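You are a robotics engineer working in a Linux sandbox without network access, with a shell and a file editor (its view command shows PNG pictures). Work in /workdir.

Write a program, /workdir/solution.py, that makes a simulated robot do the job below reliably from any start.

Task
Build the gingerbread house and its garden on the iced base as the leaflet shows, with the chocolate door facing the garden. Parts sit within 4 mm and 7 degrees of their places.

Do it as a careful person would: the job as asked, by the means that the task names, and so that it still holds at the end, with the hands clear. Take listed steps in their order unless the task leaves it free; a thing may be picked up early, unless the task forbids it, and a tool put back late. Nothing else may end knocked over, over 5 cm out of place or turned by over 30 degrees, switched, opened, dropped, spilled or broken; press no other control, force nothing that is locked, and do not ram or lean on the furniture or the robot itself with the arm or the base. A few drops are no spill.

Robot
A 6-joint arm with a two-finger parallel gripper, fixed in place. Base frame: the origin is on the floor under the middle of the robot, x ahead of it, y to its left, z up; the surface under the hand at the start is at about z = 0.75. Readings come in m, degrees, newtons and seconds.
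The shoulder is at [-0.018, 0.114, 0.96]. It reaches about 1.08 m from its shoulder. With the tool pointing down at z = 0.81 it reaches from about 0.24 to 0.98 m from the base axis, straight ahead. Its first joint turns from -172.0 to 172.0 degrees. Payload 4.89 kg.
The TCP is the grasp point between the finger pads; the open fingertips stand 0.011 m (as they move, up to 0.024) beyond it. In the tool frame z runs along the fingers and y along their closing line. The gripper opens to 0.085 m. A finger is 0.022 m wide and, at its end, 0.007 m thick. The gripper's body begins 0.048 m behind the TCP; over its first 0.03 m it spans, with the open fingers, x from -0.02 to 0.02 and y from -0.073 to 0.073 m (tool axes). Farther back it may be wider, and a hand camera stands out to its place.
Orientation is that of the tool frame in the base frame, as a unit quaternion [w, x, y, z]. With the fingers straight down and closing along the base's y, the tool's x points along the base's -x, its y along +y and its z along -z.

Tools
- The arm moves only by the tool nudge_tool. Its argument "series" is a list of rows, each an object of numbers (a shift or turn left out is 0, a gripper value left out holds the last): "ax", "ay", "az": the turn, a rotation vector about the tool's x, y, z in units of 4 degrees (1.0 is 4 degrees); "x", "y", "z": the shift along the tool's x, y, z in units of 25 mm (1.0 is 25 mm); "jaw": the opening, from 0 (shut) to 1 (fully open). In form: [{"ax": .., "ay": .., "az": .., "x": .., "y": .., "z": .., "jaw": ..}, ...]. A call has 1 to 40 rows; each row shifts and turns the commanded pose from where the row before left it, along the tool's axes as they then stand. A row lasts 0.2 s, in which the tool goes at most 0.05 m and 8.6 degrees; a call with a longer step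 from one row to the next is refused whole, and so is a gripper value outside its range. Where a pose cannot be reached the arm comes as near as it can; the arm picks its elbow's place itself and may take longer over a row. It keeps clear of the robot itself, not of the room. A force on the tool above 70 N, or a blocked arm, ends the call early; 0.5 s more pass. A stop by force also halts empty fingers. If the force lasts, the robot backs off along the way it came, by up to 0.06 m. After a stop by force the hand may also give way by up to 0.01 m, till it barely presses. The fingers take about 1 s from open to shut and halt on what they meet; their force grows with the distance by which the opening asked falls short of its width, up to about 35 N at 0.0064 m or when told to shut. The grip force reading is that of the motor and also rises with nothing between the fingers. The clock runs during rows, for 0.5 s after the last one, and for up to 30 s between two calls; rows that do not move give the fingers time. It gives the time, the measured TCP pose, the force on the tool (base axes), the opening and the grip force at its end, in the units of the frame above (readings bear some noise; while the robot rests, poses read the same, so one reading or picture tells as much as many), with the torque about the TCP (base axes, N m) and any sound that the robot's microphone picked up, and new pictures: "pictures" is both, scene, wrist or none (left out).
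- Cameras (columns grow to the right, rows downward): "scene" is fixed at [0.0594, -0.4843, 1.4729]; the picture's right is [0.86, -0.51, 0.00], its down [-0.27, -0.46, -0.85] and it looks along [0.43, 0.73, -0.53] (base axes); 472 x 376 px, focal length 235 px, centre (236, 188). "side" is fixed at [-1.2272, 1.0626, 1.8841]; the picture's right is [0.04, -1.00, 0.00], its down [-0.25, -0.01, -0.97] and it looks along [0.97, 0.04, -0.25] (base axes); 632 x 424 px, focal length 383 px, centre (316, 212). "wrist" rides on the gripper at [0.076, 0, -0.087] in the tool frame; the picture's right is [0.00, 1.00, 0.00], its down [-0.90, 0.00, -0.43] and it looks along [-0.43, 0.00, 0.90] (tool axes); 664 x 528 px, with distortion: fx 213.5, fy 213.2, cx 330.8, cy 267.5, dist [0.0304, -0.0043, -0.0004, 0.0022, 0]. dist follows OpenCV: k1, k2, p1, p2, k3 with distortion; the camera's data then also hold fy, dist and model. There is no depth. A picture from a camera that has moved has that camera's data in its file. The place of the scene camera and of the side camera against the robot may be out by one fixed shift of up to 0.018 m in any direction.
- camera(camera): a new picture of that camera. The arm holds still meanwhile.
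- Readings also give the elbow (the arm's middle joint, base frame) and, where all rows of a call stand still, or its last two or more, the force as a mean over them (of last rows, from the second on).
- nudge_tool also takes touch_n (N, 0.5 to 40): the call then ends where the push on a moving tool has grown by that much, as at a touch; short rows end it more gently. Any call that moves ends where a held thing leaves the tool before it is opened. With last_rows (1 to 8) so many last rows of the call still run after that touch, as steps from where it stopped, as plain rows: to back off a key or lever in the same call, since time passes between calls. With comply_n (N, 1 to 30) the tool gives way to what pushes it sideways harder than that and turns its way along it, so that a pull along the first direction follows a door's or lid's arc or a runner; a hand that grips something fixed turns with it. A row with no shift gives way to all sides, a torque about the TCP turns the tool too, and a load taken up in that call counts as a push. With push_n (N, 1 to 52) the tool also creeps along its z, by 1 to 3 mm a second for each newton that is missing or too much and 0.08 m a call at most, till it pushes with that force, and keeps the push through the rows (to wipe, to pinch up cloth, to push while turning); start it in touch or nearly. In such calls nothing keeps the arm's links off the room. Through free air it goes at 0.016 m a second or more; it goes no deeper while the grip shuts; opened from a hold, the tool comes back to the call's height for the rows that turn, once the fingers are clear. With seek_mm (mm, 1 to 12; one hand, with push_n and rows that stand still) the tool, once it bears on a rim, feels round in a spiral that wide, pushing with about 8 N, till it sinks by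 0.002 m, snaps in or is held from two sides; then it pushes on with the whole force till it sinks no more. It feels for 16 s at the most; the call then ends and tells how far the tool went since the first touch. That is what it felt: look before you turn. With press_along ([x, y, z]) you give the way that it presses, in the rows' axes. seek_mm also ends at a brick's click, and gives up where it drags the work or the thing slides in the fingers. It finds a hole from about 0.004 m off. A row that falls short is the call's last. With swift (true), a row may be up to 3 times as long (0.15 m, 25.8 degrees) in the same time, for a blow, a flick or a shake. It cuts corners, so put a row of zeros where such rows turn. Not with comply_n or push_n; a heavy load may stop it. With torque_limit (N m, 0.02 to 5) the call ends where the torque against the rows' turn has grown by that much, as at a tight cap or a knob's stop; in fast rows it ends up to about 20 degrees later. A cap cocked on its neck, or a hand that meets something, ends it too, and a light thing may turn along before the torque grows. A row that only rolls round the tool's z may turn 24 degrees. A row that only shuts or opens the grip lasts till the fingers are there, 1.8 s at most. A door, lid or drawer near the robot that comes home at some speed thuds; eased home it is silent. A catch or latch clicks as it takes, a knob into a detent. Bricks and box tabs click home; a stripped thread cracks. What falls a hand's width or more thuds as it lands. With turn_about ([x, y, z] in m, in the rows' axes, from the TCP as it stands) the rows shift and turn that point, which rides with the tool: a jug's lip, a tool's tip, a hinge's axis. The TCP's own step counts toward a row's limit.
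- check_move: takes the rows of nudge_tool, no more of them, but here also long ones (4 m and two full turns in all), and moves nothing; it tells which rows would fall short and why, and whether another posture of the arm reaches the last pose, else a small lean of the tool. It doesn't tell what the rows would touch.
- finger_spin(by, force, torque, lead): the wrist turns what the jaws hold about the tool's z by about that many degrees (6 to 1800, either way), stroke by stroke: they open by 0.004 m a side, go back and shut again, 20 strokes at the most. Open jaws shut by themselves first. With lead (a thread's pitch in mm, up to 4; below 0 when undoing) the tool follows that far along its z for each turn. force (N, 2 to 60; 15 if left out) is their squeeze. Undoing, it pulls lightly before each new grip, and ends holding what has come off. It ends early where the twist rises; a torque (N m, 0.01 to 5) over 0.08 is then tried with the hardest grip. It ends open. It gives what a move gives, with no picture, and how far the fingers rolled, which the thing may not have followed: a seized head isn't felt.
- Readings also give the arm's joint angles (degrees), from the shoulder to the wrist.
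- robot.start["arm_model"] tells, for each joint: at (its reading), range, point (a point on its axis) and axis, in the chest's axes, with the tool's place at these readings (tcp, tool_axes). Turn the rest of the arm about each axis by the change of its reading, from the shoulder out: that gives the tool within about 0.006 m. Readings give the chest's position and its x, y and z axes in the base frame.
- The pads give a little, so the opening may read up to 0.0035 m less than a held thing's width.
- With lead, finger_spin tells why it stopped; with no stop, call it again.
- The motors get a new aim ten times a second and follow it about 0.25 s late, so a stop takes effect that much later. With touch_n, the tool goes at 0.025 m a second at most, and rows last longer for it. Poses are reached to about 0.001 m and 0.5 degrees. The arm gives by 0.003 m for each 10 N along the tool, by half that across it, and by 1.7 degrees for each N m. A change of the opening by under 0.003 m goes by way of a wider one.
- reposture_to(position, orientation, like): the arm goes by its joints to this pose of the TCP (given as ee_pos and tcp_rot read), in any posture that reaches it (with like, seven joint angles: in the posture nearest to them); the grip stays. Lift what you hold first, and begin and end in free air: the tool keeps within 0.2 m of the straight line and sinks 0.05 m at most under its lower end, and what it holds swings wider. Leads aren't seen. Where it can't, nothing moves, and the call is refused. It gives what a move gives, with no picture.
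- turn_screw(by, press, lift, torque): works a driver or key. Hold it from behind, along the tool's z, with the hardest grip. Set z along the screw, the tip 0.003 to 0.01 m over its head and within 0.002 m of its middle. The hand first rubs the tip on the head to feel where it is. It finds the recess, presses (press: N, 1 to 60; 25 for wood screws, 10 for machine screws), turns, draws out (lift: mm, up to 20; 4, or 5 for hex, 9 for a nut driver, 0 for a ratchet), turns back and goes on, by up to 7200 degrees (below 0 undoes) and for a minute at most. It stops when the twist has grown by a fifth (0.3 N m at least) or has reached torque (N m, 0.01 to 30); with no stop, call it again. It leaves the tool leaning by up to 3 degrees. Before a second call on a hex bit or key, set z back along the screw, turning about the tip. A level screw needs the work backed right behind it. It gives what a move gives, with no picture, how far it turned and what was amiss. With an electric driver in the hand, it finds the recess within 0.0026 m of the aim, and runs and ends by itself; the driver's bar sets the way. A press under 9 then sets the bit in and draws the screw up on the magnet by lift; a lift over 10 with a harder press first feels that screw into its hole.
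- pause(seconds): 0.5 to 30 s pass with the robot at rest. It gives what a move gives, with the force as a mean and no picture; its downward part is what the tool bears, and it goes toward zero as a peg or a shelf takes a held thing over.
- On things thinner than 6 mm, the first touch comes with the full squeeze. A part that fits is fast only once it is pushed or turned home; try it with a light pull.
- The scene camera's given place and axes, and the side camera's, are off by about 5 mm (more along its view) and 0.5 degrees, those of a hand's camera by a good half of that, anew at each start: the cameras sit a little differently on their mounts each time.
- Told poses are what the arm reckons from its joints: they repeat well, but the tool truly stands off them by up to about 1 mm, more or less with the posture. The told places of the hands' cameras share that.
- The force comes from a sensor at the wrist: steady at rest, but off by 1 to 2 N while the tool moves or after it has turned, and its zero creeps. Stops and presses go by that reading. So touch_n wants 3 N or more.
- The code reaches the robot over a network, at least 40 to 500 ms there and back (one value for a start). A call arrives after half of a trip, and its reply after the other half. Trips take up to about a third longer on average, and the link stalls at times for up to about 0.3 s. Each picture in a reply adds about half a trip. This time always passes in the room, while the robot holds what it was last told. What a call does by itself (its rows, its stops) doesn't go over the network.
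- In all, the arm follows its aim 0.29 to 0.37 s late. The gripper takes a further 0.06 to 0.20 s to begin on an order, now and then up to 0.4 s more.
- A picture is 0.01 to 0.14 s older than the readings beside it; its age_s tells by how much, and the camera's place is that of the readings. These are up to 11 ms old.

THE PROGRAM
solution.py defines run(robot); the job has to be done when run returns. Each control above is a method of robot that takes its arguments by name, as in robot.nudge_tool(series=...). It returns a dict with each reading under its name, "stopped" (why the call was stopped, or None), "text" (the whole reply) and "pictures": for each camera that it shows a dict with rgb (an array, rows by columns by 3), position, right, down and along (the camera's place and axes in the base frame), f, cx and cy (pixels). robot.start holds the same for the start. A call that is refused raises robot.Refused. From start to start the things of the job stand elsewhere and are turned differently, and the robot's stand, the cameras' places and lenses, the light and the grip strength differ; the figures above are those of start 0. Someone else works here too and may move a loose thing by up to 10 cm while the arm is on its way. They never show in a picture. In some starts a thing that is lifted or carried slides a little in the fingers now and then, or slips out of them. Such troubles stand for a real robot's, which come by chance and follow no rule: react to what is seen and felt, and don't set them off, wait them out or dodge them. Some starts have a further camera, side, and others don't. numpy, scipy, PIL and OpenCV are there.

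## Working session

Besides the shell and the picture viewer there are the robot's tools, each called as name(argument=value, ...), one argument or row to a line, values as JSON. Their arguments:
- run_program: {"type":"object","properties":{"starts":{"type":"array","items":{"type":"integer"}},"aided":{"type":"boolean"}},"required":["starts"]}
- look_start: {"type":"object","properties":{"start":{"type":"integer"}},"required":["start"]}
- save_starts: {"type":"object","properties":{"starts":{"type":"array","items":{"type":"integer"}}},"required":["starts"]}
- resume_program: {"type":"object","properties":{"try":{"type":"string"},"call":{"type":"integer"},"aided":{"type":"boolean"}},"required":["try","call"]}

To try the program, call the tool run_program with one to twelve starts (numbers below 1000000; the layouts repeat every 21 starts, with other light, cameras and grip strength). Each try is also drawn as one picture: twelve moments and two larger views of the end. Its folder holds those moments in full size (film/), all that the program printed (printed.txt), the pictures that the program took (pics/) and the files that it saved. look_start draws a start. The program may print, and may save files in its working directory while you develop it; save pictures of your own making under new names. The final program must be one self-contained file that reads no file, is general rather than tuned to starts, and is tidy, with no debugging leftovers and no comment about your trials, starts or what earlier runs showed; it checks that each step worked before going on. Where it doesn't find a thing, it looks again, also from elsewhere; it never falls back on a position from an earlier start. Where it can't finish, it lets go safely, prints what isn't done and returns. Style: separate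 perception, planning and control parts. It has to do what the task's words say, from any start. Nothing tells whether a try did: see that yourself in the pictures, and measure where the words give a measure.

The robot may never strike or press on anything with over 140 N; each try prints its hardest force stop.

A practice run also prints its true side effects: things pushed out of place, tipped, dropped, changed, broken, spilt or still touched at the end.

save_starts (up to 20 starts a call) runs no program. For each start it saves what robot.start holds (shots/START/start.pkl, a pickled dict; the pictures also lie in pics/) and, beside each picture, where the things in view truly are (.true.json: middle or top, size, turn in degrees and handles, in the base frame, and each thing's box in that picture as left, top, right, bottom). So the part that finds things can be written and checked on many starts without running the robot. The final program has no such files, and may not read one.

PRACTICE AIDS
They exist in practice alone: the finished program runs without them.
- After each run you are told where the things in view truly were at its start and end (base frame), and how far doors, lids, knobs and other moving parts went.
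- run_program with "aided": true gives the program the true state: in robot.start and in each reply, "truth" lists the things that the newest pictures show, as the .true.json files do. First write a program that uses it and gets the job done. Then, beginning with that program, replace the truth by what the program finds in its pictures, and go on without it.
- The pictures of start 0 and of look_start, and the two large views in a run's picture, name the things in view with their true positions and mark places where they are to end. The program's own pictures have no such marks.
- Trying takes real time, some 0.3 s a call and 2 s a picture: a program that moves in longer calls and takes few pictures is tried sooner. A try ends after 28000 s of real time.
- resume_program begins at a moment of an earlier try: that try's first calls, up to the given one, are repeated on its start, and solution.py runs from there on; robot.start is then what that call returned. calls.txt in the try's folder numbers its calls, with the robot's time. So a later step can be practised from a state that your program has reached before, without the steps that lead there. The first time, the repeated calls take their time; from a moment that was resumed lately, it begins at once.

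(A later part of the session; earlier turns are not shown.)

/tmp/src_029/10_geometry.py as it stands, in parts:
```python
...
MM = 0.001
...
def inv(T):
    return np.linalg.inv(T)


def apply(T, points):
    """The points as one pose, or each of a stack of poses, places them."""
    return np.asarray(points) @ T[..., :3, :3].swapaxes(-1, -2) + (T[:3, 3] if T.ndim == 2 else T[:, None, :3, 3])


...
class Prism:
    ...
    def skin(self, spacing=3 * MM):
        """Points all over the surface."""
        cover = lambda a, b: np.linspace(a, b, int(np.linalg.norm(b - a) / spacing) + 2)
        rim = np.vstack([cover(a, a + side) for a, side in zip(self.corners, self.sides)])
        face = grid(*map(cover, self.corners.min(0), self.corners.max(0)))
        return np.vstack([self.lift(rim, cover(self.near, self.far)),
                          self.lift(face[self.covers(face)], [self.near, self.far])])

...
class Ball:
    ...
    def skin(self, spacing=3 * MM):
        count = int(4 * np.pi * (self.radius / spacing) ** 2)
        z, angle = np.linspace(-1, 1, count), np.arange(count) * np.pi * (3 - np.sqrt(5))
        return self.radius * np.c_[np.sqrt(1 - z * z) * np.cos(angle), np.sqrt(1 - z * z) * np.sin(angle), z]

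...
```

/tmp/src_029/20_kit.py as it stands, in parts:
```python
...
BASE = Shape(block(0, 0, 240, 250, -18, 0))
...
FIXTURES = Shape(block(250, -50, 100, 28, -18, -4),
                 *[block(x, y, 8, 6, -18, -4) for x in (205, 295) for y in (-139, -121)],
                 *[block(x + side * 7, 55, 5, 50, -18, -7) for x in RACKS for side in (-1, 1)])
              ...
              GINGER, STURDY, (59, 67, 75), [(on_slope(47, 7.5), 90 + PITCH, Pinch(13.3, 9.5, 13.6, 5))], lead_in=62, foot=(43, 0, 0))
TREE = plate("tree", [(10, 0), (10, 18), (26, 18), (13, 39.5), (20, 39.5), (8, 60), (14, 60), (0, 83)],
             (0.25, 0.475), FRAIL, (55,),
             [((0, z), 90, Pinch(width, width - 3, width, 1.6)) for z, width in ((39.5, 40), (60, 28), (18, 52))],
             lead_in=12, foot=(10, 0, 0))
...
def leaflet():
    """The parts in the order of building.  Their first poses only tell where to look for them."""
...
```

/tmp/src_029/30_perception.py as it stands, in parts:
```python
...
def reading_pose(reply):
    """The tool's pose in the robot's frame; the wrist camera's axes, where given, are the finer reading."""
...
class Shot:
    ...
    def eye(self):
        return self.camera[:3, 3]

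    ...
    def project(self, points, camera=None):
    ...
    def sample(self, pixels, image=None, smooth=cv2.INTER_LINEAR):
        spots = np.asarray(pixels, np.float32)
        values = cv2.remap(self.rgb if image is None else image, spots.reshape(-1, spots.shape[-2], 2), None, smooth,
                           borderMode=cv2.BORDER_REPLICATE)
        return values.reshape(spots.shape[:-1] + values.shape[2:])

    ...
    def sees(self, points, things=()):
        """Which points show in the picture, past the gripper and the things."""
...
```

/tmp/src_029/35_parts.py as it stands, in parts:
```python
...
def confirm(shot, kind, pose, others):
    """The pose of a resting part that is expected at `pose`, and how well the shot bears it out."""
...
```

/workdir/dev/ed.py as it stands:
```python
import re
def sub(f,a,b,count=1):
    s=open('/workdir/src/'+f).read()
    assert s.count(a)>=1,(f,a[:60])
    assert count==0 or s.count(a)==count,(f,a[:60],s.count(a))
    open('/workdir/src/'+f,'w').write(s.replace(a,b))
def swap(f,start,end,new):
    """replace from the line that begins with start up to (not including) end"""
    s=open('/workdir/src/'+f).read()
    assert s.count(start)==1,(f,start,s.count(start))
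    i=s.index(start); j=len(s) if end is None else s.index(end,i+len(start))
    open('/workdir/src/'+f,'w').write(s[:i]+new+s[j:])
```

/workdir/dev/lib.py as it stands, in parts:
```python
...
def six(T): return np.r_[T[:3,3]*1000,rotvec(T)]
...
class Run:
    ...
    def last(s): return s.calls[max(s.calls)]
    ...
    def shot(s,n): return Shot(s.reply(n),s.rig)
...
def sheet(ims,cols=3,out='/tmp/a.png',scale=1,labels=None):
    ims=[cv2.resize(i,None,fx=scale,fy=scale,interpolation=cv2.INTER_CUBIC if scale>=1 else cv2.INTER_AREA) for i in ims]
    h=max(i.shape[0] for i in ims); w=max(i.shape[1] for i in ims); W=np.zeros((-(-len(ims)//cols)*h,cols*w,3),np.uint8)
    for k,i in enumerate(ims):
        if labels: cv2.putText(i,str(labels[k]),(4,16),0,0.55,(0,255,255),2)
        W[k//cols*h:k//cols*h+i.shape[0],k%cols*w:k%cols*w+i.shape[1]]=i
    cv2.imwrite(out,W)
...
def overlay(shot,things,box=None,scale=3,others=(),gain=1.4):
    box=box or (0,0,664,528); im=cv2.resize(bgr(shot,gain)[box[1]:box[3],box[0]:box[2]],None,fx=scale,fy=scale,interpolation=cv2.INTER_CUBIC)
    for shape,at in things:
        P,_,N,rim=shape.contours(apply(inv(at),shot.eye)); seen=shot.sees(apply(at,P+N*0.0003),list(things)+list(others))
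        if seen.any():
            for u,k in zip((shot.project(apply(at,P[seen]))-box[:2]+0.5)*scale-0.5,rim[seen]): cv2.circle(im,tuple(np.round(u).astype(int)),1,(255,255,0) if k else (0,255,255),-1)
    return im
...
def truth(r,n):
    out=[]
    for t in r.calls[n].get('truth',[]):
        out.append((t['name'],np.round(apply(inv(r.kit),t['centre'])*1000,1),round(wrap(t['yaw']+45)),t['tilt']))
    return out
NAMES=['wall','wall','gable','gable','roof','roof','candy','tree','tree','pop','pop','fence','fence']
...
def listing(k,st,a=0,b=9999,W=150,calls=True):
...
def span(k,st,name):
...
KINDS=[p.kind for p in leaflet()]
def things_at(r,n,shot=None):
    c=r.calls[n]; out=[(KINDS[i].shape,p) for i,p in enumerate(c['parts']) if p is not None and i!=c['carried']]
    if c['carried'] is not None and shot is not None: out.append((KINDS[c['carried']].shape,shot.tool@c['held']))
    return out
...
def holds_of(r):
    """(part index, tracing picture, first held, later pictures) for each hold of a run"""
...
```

```bash
cd /workdir/dev; cat > /tmp/t.py <<'E'
from lib import *
a,b=span(29,106,'tree')[0]
listing(29,106,a,a+62,135,calls=False)
print('---'); listing(29,110,249,253,150)
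print('---'); listing(29,108,200,208,150)
print('---'); listing(29,110,280,290,150)
E
python3 - < /tmp/t.py | cut -c1-200
```

```text
fit tree [180.11 53.32 -18.00  0.00 -0.00 90.43] [-1.68 -0.11 0.00 0.00 -0.00 0.43] 0.692 grip 0 0.02 2.111 None
 #181 t496.5 n5 [ 180.00 52.82 74.63] h90 l0 F[-0.8, 0.2, -0.9] w0.008 g1.9 PIC TRUE [-1.10 -0.00 -0.00] tilt 0 yaw -90
 #182 t499.9 n8 [ 180.72 35.85 78.33] h79 l0 F[0.3, 0.4, 0.6] w0.008 g2.2 PIC touch_n=5 TRUE [-1.70  0.30 -0.30] tilt 0 yaw -101
 #183 t502.3 n6 [ 170.26 16.76 78.43] h70 l0 F[-0.6, -0.2, -0.8] w0.008 g2.1 PIC touch_n=5 TRUE [-2.00 -0.60 -0.20] tilt 0 yaw -110
 #184 t504.8 n6 [ 154.78 0.84 66.83] h64 l0 F[0.0, 0.4, -0.1] w0.008 g2.4 PIC touch_n=5 TRUE [-1.60  0.20  0.20] tilt 0 yaw -116
 #185 t507.3 n5 [142.33 -10.19 84.93] h59 l0 F[-0.3, -0.5, -0.3] w0.008 g2.0 PIC touch_n=5 TRUE [-2.10  0.10  0.30] tilt 0 yaw -121
 #186 t509.8 n5 [121.27 -25.62 84.93] h53 l0 F[0.9, -0.2, -0.2] w0.008 g2.1 PIC touch_n=5 TRUE [-1.70 -0.60  0.30] tilt 0 yaw -127
 #187 t512.4 n5 [ 96.24 -41.46 85.13] h46 l0 F[-0.1, 0.3, 0.1] w0.008 g1.5 PIC touch_n=5 TRUE [-1.50  0.10 -0.50] tilt 0 yaw -134
 #188 t515.0 n5 [ 69.31 -54.13 85.13] h39 l0 F[0.3, 0.0, -0.2] w0.008 g1.3 PIC touch_n=5 TRUE [-1.70  0.30 -0.50] tilt 0 yaw -141
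 #189 t517.6 n5 [ 42.58 -65.03 88.93] h33 l0 F[-0.1, -0.3, -0.5] w0.008 g1.7 PIC touch_n=5 TRUE [-2.20  0.40  0.30] tilt 0 yaw -147
 #190 t520.2 n5 [ 13.59 -72.82 96.43] h27 l0 F[-0.9, 0.4, -0.5] w0.008 g2.0 PIC touch_n=5 TRUE [-2.40 -0.30 -0.20] tilt 0 yaw -154
 #191 t522.4 n4 [ -5.08 -75.37 96.33] h22 l0 F[0.2, -0.3, -0.3] w0.008 g2.9 PIC touch_n=5 TRUE [-1.20  0.00 -0.30] tilt 0 yaw -158
 #192 t525.0 n5 [-31.80 -74.81 86.03] h15 l0 F[-0.2, 0.8, -0.2] w0.008 g1.3 PIC touch_n=5 TRUE [-2.00  0.00  0.40] tilt 0 yaw -165
 #193 t527.5 n5 [-56.84 -68.03 84.83] h9 l0 F[-0.5, 0.1, -0.5] w0.008 g1.5 PIC touch_n=5 TRUE [-2.20 -0.20  0.20] tilt 0 yaw -171
 #194 t530.4 n7 [-86.12 -50.08 84.73] h0 l0 F[0.7, -0.1, 0.0] w0.008 g2.2 PIC touch_n=5 TRUE [-2.30 -0.00  0.10] tilt 0 yaw -180
  register [ 0.27 -0.31 0.03 0.07 0.02 -0.05] 0.961
  align 2 [ 0.15 -0.05 0.30] 0.156
 #198 t538.1 n7 [-85.98 -50.22 75.73] h0 l0 F[-0.1, -0.2, 2.1] w0.008 g2.3 PIC touch_n=5 TRUE [-1.50 -0.60 -3.90] tilt 1 yaw -180
  follow 0.57 [ 0.00 -0.00 -1.67 -0.00 0.00 0.00] 0.89
  seated [-0.12 -0.05 9.67 -0.12 -0.13 0.09] [-0.12 -0.04 9.69 -0.12 -0.07 9.65] True
 #199 t540.7 n7 [-85.84 -49.80 68.63] h0 l0 F[-0.4, 0.4, 1.4] w0.008 g2.6 PIC touch_n=5 TRUE [ 0.80 -0.30 -8.40] tilt 4 yaw -180
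  follow 0.23 [ 0.01 -0.00 -2.99 0.00 0.00 -0.00] 0.78
  seated [-0.02 0.35 5.56 -0.13 -0.10 0.08] [-0.02 0.36 5.58 -0.02 0.34 5.54] True
 #200 t542.7 n4 [-84.99 -50.36 81.03] h0 l0 F[-0.4, 0.1, -0.4] w0.008 g1.7 PIC TRUE [ 0.90 -0.50 -5.00] tilt 4 yaw -180
  register [ 0.19 0.05 0.03 0.06 0.01 -0.04] 0.976
  align 6 [-0.08 0.38 -0.14] 0.396
 #208 t556.9 n7 [-86.05 -49.87 70.73] h0 l0 F[-0.3, 0.1, 0.2] w0.008 g1.5 PIC touch_n=5 TRUE [ 0.60 -0.20 -5.30] tilt 4 yaw -180
  seated [-0.16 -0.06 7.66 -0.12 -0.09 0.08] [-0.16 -0.05 7.68 -0.16 -0.08 7.65] True
 #209 t559.3 n7 [-85.91 -49.73 64.33] h0 l0 F[-0.5, 0.0, 1.2] w0.008 g1.6 PIC touch_n=5 TRUE [ 2.10 -0.40 -9.70] tilt 6 yaw -180
  follow 0.41 [-0.00 -0.00 -1.83 -0.00 -0.00 0.00] 0.73
  seated [-0.04 0.08 3.09 -0.12 -0.07 0.08] [-0.04 0.10 3.10 -0.04 0.07 3.08] True
 #210 t561.3 n4 [-84.92 -50.43 79.13] h0 l0 F[0.5, -0.7, -0.7] w0.008 g1.9 PIC TRUE [ 1.70  0.30 -8.00] tilt 6 yaw -180
  register [ 0.21 -0.06 0.10 0.04 0.02 -0.02] 0.951
  align 3 [-0.09 -0.23 0.09] 0.247
 #215 t570.6 n7 [-86.40 -49.80 68.73] h0 l0 F[-0.4, 0.1, -0.1] w0.008 g1.7 PIC touch_n=5 TRUE [ 1.60 -0.30 -7.40] tilt 6 yaw -180
  seated [-0.52 0.14 7.39 -0.10 -0.12 0.07] [-0.52 0.15 7.42 -0.52 0.13 7.37] True
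 #216 t573.0 n7 [-86.12 -49.80 62.63] h0 l0 F[0.1, -0.1, 0.9] w0.008 g2.0 PIC touch_n=5 TRUE [ 1.90 -0.30 -9.50] tilt 7 yaw -180
  seated [-0.26 0.15 1.29 -0.10 -0.10 0.08] [-0.26 0.16 1.31 -0.26 0.13 1.28] True
  inspect [-0.33 -0.12 -0.14 -0.32 -0.25 0.12] 0.438
  inspect [-5.43 -0.08 -1.65 -0.62 -2.98 1.07] 0.616
  register [ 0.28 -0.64 -0.37 0.00 0.00 -0.02] 0.969
search tree [-101.15 -36.63  0.00] [-82.51 -49.01 -5.50 -42.04 -1.64 173.66] 0.746
fit tree [-82.43 -50.02 -5.58 -42.12 -0.49 173.73] [-0.07 1.00 -0.10 0.70 0.05 0.25] 0.826 grip 1 0.02 16.904 [-150.00 -140.00 -
---
 #249 t634.4 n4 [ 35.47 -70.59 63.87] h90 l35 F[-1.0, 0.2, 0.8] w0.0216 g0.1 
  align 0 [-0.14 0.02 -0.16] 0.139
 #250 t636.6 n7 [ 35.47 -70.44 57.27] h90 l36 F[0.6, 0.2, 0.4] w0.0216 g0.2 PIC touch_n=5 TRUE [ 0.10  0.20  0.40] tilt 0 yaw -82
  seated [-0.08 -0.14 7.76 -0.01 0.22 0.15] [-0.28 -0.14 7.76 -0.28 -0.14 7.76] True
 #251 t638.9 n7 [ 35.75 -70.59 49.97] h90 l36 F[0.1, 0.3, 0.1] w0.0216 g0.3 PIC touch_n=5 TRUE [-0.80  0.50 -0.60] tilt 0 yaw -82
  follow 0.5 [-0.69 0.00 -0.97 0.00 0.00 0.00] 0.75
  seated [ 0.05 0.14 1.65 -0.02 0.25 0.15] [-0.16 0.13 1.65 -0.16 0.13 1.65] True
 #252 t641.2 n1 [ 35.68 -70.52 50.07] h90 l35 F[-0.2, -0.1, -0.1] w0.0304 g0.1 
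 #253 t643.5 n7 [ 35.68 -70.52 105.27] h90 l35 F[-0.3, -0.3, -0.6] w0.0308 g0.0 PIC 
  inspect [-0.71 3.47 0.01 0.00 -0.00 -0.00] 0.771
===== fence
---
 #200 t569.7 n7 [ 85.49 -50.17 84.61] h-180 l0 F[0.1, 0.4, 0.1] w0.0079 g5.3 PIC touch_n=5 TRUE [-2.40 -0.40 -1.20] tilt 0 yaw 0
  register [-0.05 -0.13 0.24 0.00 -0.01 -0.05] 0.917
 #201 t571.8 n4 [ 85.56 -50.10 82.61] h-180 l0 F[-0.1, 0.1, 0.4] w0.0079 g5.1 
  align 0 [-0.01 -0.05 -0.05] 0.075
 #202 t574.1 n7 [ 86.26 -49.67 77.41] h-180 l0 F[0.0, -1.2, 4.0] w0.0079 g5.0 PIC touch_n=5 TRUE [-2.50 -0.60 -2.40] tilt 1 yaw 0
  follow 0.61 [-0.01 0.01 -3.17 -0.00 -0.00 0.00] 0.54
  follow 0.61 [-0.60 0.00 -0.76 0.00 -0.89 -0.00] 0.9
  seated [ 1.03 -0.38 10.02 0.11 -0.81 0.11] [ 1.03 -0.36 10.16 1.03 -0.39 9.88] True
 #203 t576.3 n3 [ 85.63 -50.88 84.61] h-180 l1 F[-0.6, 0.2, -0.5] w0.0079 g4.7 PIC TRUE [-1.30 -0.30 -2.50] tilt 1 yaw 0
  register [ 0.05 0.04 -0.02 0.02 0.01 -0.05] 0.902
 #204 t578.3 n4 [ 86.41 -49.96 81.41] h-180 l1 F[-0.6, 0.1, 0.0] w0.0079 g4.8 
 #205 t580.1 n4 [ 86.12 -49.82 81.51] h-180 l1 F[-0.1, 0.2, -0.2] w0.0079 g4.8 
  align 1 [ 0.10 0.29 -0.10] 0.332
 #206 t582.5 n7 [ 86.33 -49.46 74.61] h-180 l1 F[0.2, -0.1, 0.3] w0.0079 g4.9 PIC touch_n=5 TRUE [-2.00 -0.30 -2.50] tilt 0 yaw 0
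  seated [ 0.00 -0.66 7.50 -0.05 -0.03 0.11] [ 0.00 -0.64 7.50 0.00 -0.68 7.49] True
 #207 t585.0 n7 [ 86.12 -49.53 67.61] h-180 l1 F[0.0, 0.5, -0.6] w0.0079 g4.8 PIC touch_n=5 TRUE [-1.70 -0.40 -2.50] tilt 0 yaw 0
  seated [ 0.31 -0.58 0.50 -0.04 -0.10 0.10] [ 0.31 -0.56 0.51 0.31 -0.59 0.48] True
 #208 t586.8 n1 [ 86.12 -49.53 67.71] h-180 l1 F[-0.1, 0.5, -0.6] w0.0148 g0.1 
---
 #280 t705.0 n7 [ -61.72 -103.00 37.87] h0 l0 F[0.2, -0.4, 0.3] w0.008 g1.8 PIC touch_n=5 TRUE [ 0.20  0.90 -1.10] tilt 0 yaw -180
  follow 0.42 [ 0.00 -0.00 -0.00 0.00 0.00 -0.00] 0.42
  follow 0.42 [ 1.13 -0.00 -1.15 0.00 0.87 -0.00] 0.4
  seated [ 0.26 -0.19 8.28 -0.10 -0.06 0.08] [ 0.26 -0.14 8.31 0.26 -0.23 8.25] True
 #281 t708.5 n7 [ -61.65 -102.93 30.77] h0 l0 F[0.1, 0.1, -0.5] w0.008 g2.2 PIC touch_n=5 TRUE [ 0.30  0.80 -1.20] tilt 0 yaw -180
  follow 0.34 [ 0.00 0.00 0.03 0.00 0.00 -0.00] 0.34
  follow 0.34 [-1.74 -0.00 1.82 0.00 -1.22 -0.00] 0.45
  seated [ 0.33 -0.10 1.18 -0.08 -0.05 0.09] [ 0.33 -0.05 1.21 0.33 -0.15 1.15] False
 #282 t711.3 n4 [ -61.86 -102.72 48.07] h0 l0 F[0.0, 0.5, -1.5] w0.008 g2.4 PIC TRUE [ 0.10  0.60 -0.90] tilt 0 yaw -180
  follow 0.41 [ 0.00 -0.00 -0.00 0.00 0.00 -0.00] 0.41
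  follow 0.41 [ 0.12 0.00 -0.13 0.00 0.07 -0.00] 0.41
  register [ 0.32 0.38 -0.20 -0.00 -0.01 -0.04] 0.94
 #283 t714.2 n4 [ -61.72 -102.86 44.07] h0 l0 F[0.3, 0.1, -0.4] w0.008 g2.4 
 #284 t715.8 n4 [ -61.72 -102.86 43.57] h0 l0 F[0.4, -0.4, -0.4] w0.008 g2.3 
 #285 t717.4 n4 [ -62.29 -102.15 44.27] h0 l0 F[-0.3, -0.1, -0.5] w0.008 g1.9 
 #286 t719.0 n4 [ -60.94 -102.08 44.07] h0 l0 F[0.3, 0.2, -0.9] w0.008 g1.8 
 #287 t720.7 n4 [ -61.72 -103.57 43.67] h0 l0 F[0.2, 0.1, -1.0] w0.008 g2.2 
 #288 t722.3 n4 [ -61.79 -102.93 44.17] h0 l0 F[0.2, 0.2, -0.9] w0.008 g1.9 
  align 5 [-0.24 -0.17 0.20] 0.306
 #289 t724.5 n7 [ -61.79 -102.79 37.17] h0 l0 F[-0.5, -0.3, 0.5] w0.008 g2.2 PIC touch_n=5 TRUE [ 0.10  0.50 -0.80] tilt 0 yaw -180
  follow 0.46 [ 0.02 -0.00 0.08 0.00 -0.00 -0.00] 0.46
  follow 0.46 [ 0.64 -0.00 -0.61 0.00 0.38 -0.00] 0.46
  seated [ 0.08 0.06 7.70 0.37 0.17 0.08] [ 0.08 0.10 7.62 0.08 0.02 7.79] True
 #290 t728.0 n7 [ -62.15 -102.86 30.27] h0 l0 F[-0.2, -0.4, 2.0] w0.008 g1.8 PIC touch_n=5 TRUE [-0.20  0.60 -0.70] tilt 0 yaw -180
  follow 0.4 [-0.01 0.00 -0.16 0.00 0.00 -0.00] 0.41
  follow 0.4 [-2.37 -0.00 2.49 0.00 -1.98 -0.00] 0.54
  seated [-0.28 -0.03 0.80 0.35 0.17 0.07] [-0.28 0.01 0.72 -0.28 -0.06 0.89] True
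```

```bash
cd /workdir/dev; cat > /tmp/t.py <<'E'
from lib import *
ims=[]
for st in (106,110):
    r=Run(29,st); a,b=span(29,st,'tree')[0]; n=[n for n in r.pics if n>=a][0]
    s=r.shot(n); pose=leaflet()[7].pose
    print([t for t in truth(r,n) if 'tree' in t[0]], [t['size'] for t in r.calls[n]['truth'] if 'tree' in t['name']])
    ims.append(overlay(s,[(TREE.shape,pose)],(290,120,380,300),5,gain=2.2)); ims.append(overlay(s,[],(290,120,380,300),5,gain=2.2))
sheet(ims,4)
E
python3 - < /tmp/t.py
```

```text
[('biscuit tree', array([ 179.90,   55.30,   22.90]), -90, 0), ('biscuit tree', array([ 225.20,   55.30,   22.90]), -90, 0)] [[0.052, 0.008, 0.082], [0.052, 0.008, 0.082]]
[('biscuit tree', array([ 179.60,   55.30,   23.80]), -90, 0), ('biscuit tree', array([ 224.80,   55.20,   23.80]), -90, 0)] [[0.052, 0.008, 0.082], [0.052, 0.008, 0.082]]
```

View /tmp/a.png

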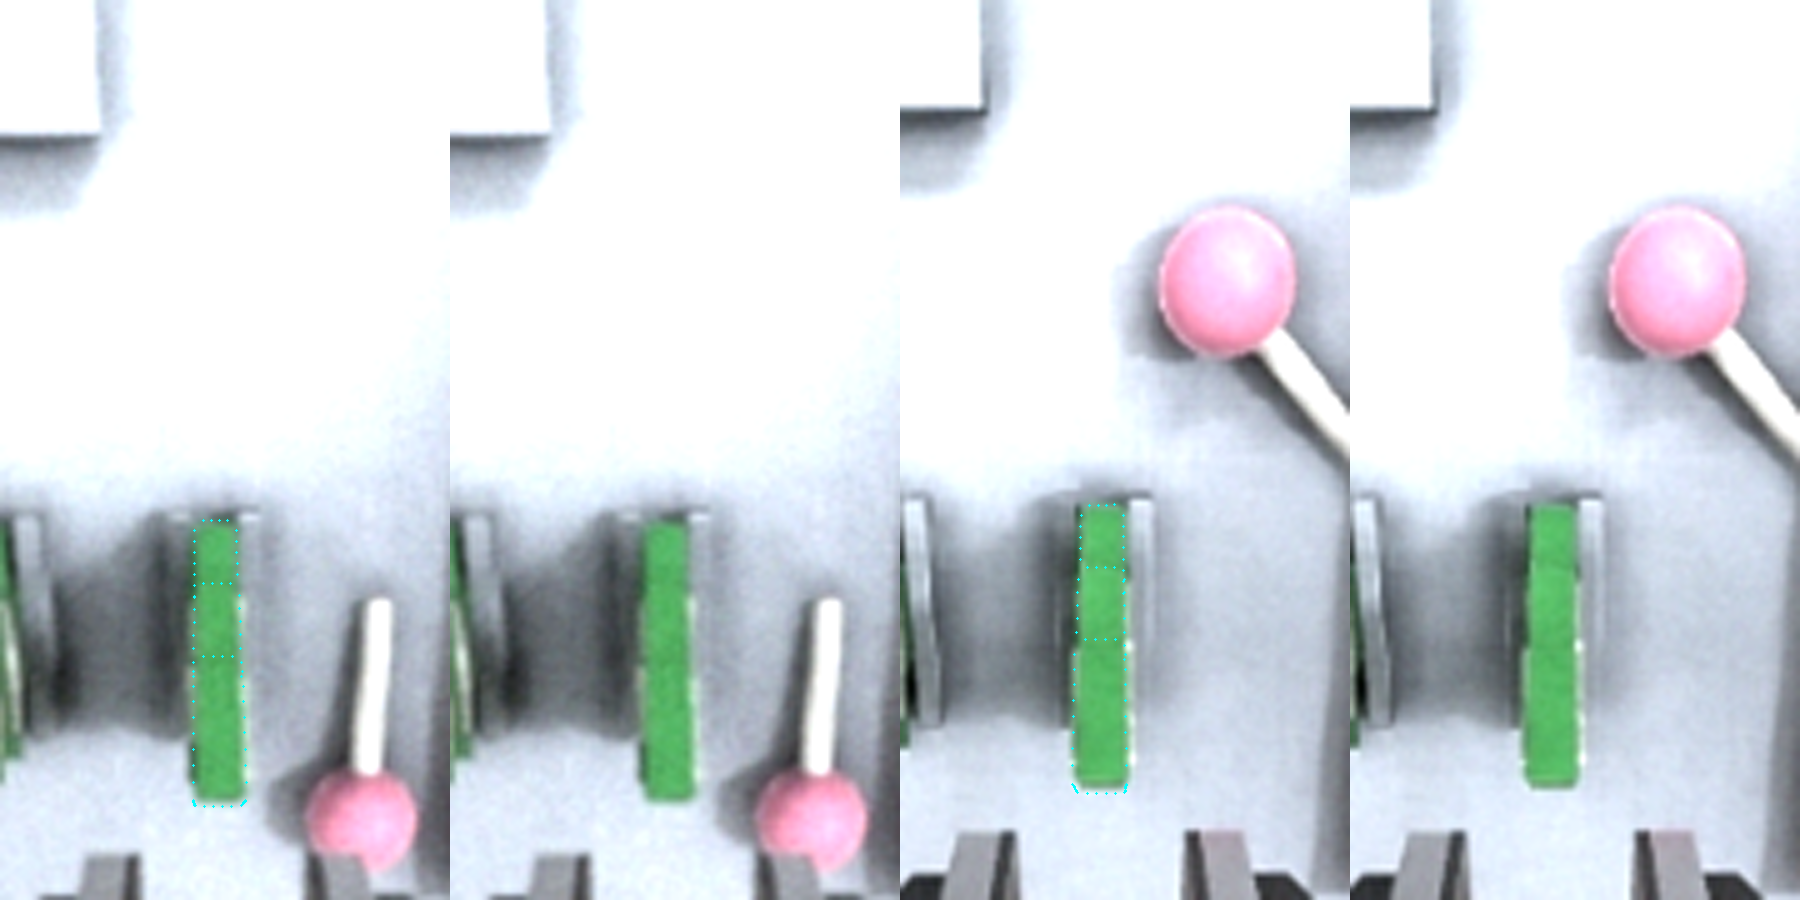

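```bash
cd /workdir/dev; cat > /tmp/t.py <<'E'
from lib import *
# average rectified face-on views of the seated tree and fence
def rectify(s,pose,face,xr,zr,res=0.1):
    X,Z=np.meshgrid(np.arange(*xr,res),np.arange(zr[1],zr[0],-res)); P=apply(pose,np.c_[X.ravel(),np.full(X.size,face),Z.ravel()]*MM)
    return s.sample(s.project(P).reshape(*X.shape,2),smooth=cv2.INTER_CUBIC)
cands=[]
for k,st in ((29,106),(29,108),(29,110),(28,107),(28,109),(28,111)):
    r=Run(k,st)
    for n in r.pics:
        c=r.calls[n]; tool=inv(r.kit)@reading_pose(c); eye=(tool@r.rig.mount)[:3,3]; cam=tool@r.rig.mount
        for i in (7,8):
            p=c['parts'][i]
            if p is None or c['carried']==i or abs(p[0,3])>0.1: continue
            e=apply(inv(p),eye)-[0,0,0.04]; q=apply(inv(cam),apply(p,[0,0,0.04]))
            if q[2]>0 and abs(q[0]/q[2])<0.9 and -0.9<q[1]/q[2]<0.1: cands.append((abs(e[1])/np.linalg.norm(e)**2,k,st,n,i,np.sign(e[1])))
cands.sort(reverse=True); ims=[]; seen=set()
for sc,k,st,n,i,sg in cands:
    if (k,st,i) in seen or len(ims)>=6: continue
    r=Run(k,st); s=r.shot(n); p=r.calls[n]['parts'][i]
    if s.sees(apply(p,TREE.shape.skin[::20]),[t for t in things_at(r,n,s) if t[1] is not p]).mean()<0.85: continue
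    seen.add((k,st,i)); im=np.clip(rectify(s,p,4*sg,(-30,30),(8,88),0.12)[:,:,::-1]*1.7,0,255).astype(np.uint8).copy()
    o=TREE.shape.solids[0].corners/MM
    cv2.polylines(im,[np.round(np.c_[(o[:,0]+30)/0.12,(88-o[:,1])/0.12]).astype(np.int32)],True,(255,0,255),1); ims.append(im); print(round(sc,1),k,st,n,i,six(p))
sheet(ims,3)
E
python3 - < /tmp/t.py
```

```text
5.8 29 110 235 7 [-85.84 -49.48 -11.90  -0.21  -0.02  -0.19]
5.7 29 110 250 8 [  85.86  -49.94  -11.73   -0.16   -0.05 -179.75]
5.7 29 108 240 7 [-85.79 -49.96 -12.01  -0.18  -0.16   0.00]
5.4 29 106 352 8 [  86.07  -50.11  -12.16   -0.43    0.11 -179.91]
5.4 29 106 334 7 [-85.87 -50.24 -12.25   0.10  -0.16   0.05]
4.7 29 108 270 8 [  86.12  -49.72  -12.18   -0.48    0.01 -179.88]
```

View /tmp/a.png

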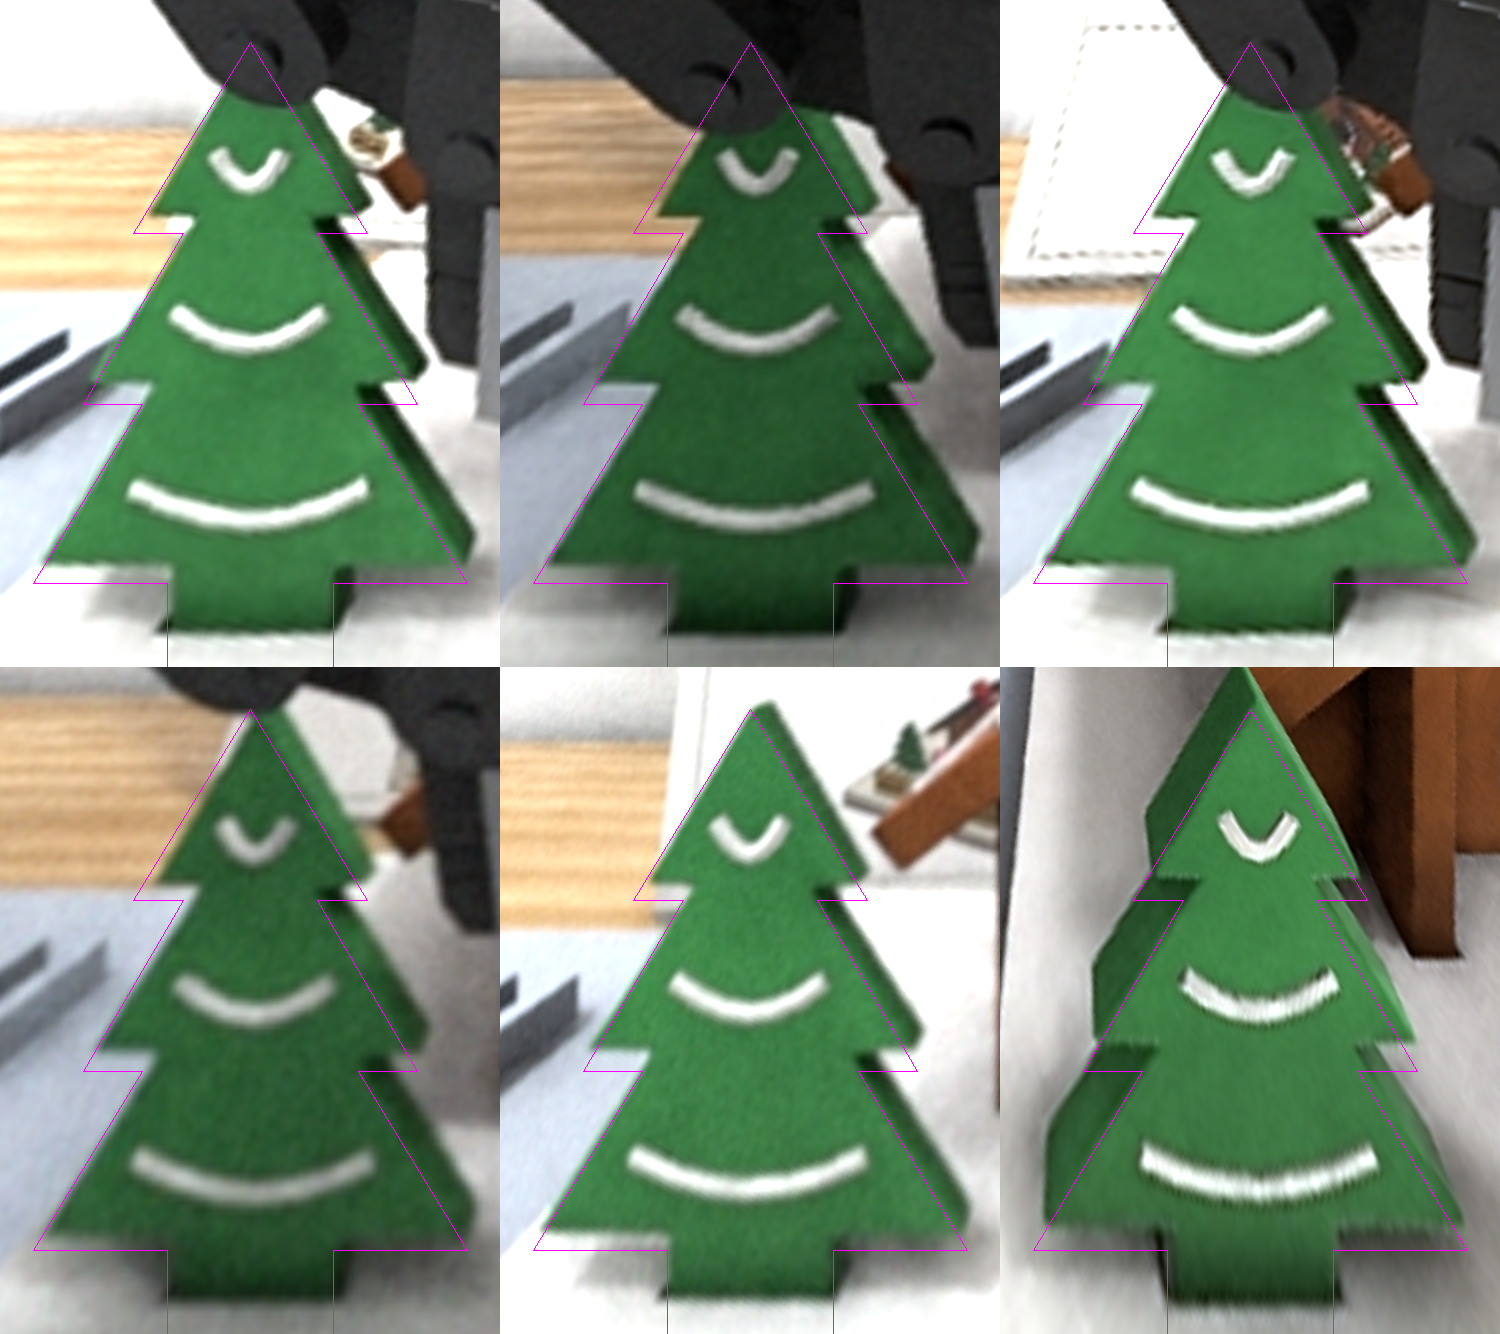

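```bash
cd /workdir/dev; cat > /tmp/t.py <<'E'
from ed import *
sub('20_kit.py','(10, 18), (26, 18), (13, 39.5), (20, 39.5), (8, 60), (14, 60), (0, 83)]','(10, 19), (26, 19), (12.3, 41), (19.5, 41), (6.3, 61), (12.7, 61), (0, 82)]')
sub('20_kit.py','((39.5, 40), (60, 28), (18, 52))','((41, 39), (61, 25.4), (19, 52))')
E
python3 - < /tmp/t.py; cat > ev_fit.py <<'E'
from lib import *
import collections
R=collections.defaultdict(list); Z=collections.defaultdict(list); sizes={}
for k in map(int,sys.argv[1:]):
  for d in sorted(glob.glob('/workdir/runs/%03d_*'%k)):
    r=Run(d); nominal=leaflet(); done=set()
    for t in r.last.get('truth',[]): sizes[t['name']]=t['size']
    for n in r.pics[-30:]:
        for name,p,yaw,tilt in truth(r,n):
            if abs(p[0])<100 and tilt in(0,38,90,142) and r.calls[n]['carried'] is None: Z[name].append(p[2])
    for i,n0,held,ns in holds_of(r):
        if i in done or i in (9,10): continue
        done.add(i); n=max(m for m in r.pics if m<n0); s=r.shot(n); c=r.calls[n]; kind=KINDS[i]; guess=c['parts'][i]
        oth=[(BASE,np.eye(4)),(FIXTURES,np.eye(4))]+[(KINDS[j].shape,p) for j,p in enumerate(c['parts']) if p is not None and j!=i]
        pose,sup=confirm(s,kind,guess,oth); ts=[p for name,p,_,_ in truth(r,n) if NAMES[i] in name and 'leaflet' not in name]
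        if not ts: continue
        t=min(ts,key=lambda p:np.linalg.norm(p-pose[:3,3]*1000)); R[i].append([*(pose[:2,3]*1000-t[:2]),sup,t[2],*(pose[:2,3]-nominal[i].pose[:2,3])*1000])
for i,v in sorted(R.items()): v=np.array(v); print(NAMES[i],i,len(v),'fit-true',v[:,:2].mean(0),'sd',v[:,:2].std(0),'support',v[:,2].mean().round(2),v[:,2].min().round(2),'z',v[:,3].mean().round(1),'fit-nominal',np.median(v[:,4:],0))
print({k:round(float(np.mean(v)),2) for k,v in Z.items()}); print(sizes)
E
python3 ev_fit.py 25 28 29
```

```text
wall 0 9 fit-true [ 0.01  0.53] sd [ 0.43  0.25] support 0.93 0.89 z 18.4 fit-nominal [ 0.15  0.48]
wall 1 8 fit-true [ 0.19  0.49] sd [ 0.62  0.35] support 0.94 0.92 z 18.3 fit-nominal [ 0.15  0.32]
gable 2 6 fit-true [ 1.88  0.20] sd [ 0.37  0.30] support 0.97 0.93 z 32.3 fit-nominal [-0.06  0.40]
gable 3 6 fit-true [ 0.49  0.74] sd [ 0.56  0.21] support 0.98 0.96 z 32.3 fit-nominal [ 0.01  0.64]
roof 4 6 fit-true [ 0.08 -0.05] sd [ 0.27  0.37] support 0.96 0.88 z -3.7 fit-nominal [ 0.21  0.06]
roof 5 6 fit-true [ 0.50 -0.08] sd [ 0.44  0.31] support 1.0 0.99 z -3.7 fit-nominal [ 0.18  0.03]
candy 6 6 fit-true [ 0.62  0.05] sd [ 0.41  0.20] support 0.78 0.71 z -5.7 fit-nominal [ 0.92  0.30]
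tree 7 9 fit-true [ 0.60 -0.07] sd [ 0.34  0.56] support 0.81 0.7 z 23.3 fit-nominal [ 0.04  0.18]
tree 8 6 fit-true [ 0.39 -0.28] sd [ 0.54  0.63] support 0.78 0.64 z 23.3 fit-nominal [ 0.09  0.20]
fence 11 6 fit-true [ 0.34 -0.11] sd [ 0.40  0.60] support 0.89 0.79 z 4.4 fit-nominal [ 0.01  0.72]
fence 12 6 fit-true [ 0.57  0.01] sd [ 0.50  0.48] support 0.87 0.82 z 4.4 fit-nominal [ 0.10  0.42]
{'gingerbread wall': 22.71, 'iced base': -8.62, 'grey pastry board': -14.62, 'gingerbread leaflet': 107.45, 'door gable': 50.15, 'roof panel': 83.15, 'biscuit tree': 30.15, 'plain gable': 50.15, 'candy stick': 108.11, 'biscuit fence': 11.29, 'cake pop': 20.21}
{'gingerbread wall': [0.125, 0.008, 0.073], 'door gable': [0.125, 0.011, 0.101], 'roof panel': [0.092, 0.136, 0.028], 'biscuit tree': [0.052, 0.008, 0.082], 'biscuit fence': [0.06, 0.008, 0.045], 'cake pop': [0.024, 0.024, 0.062], 'plain gable': [0.125, 0.008, 0.101], 'candy stick': [0.012, 0.012, 0.13], 'grey pastry board': [0.76, 0.34, 0.022], 'iced base': [0.24, 0.25, 0.018], 'gingerbread leaflet': [0.42, 0.193, 0.265]}
```

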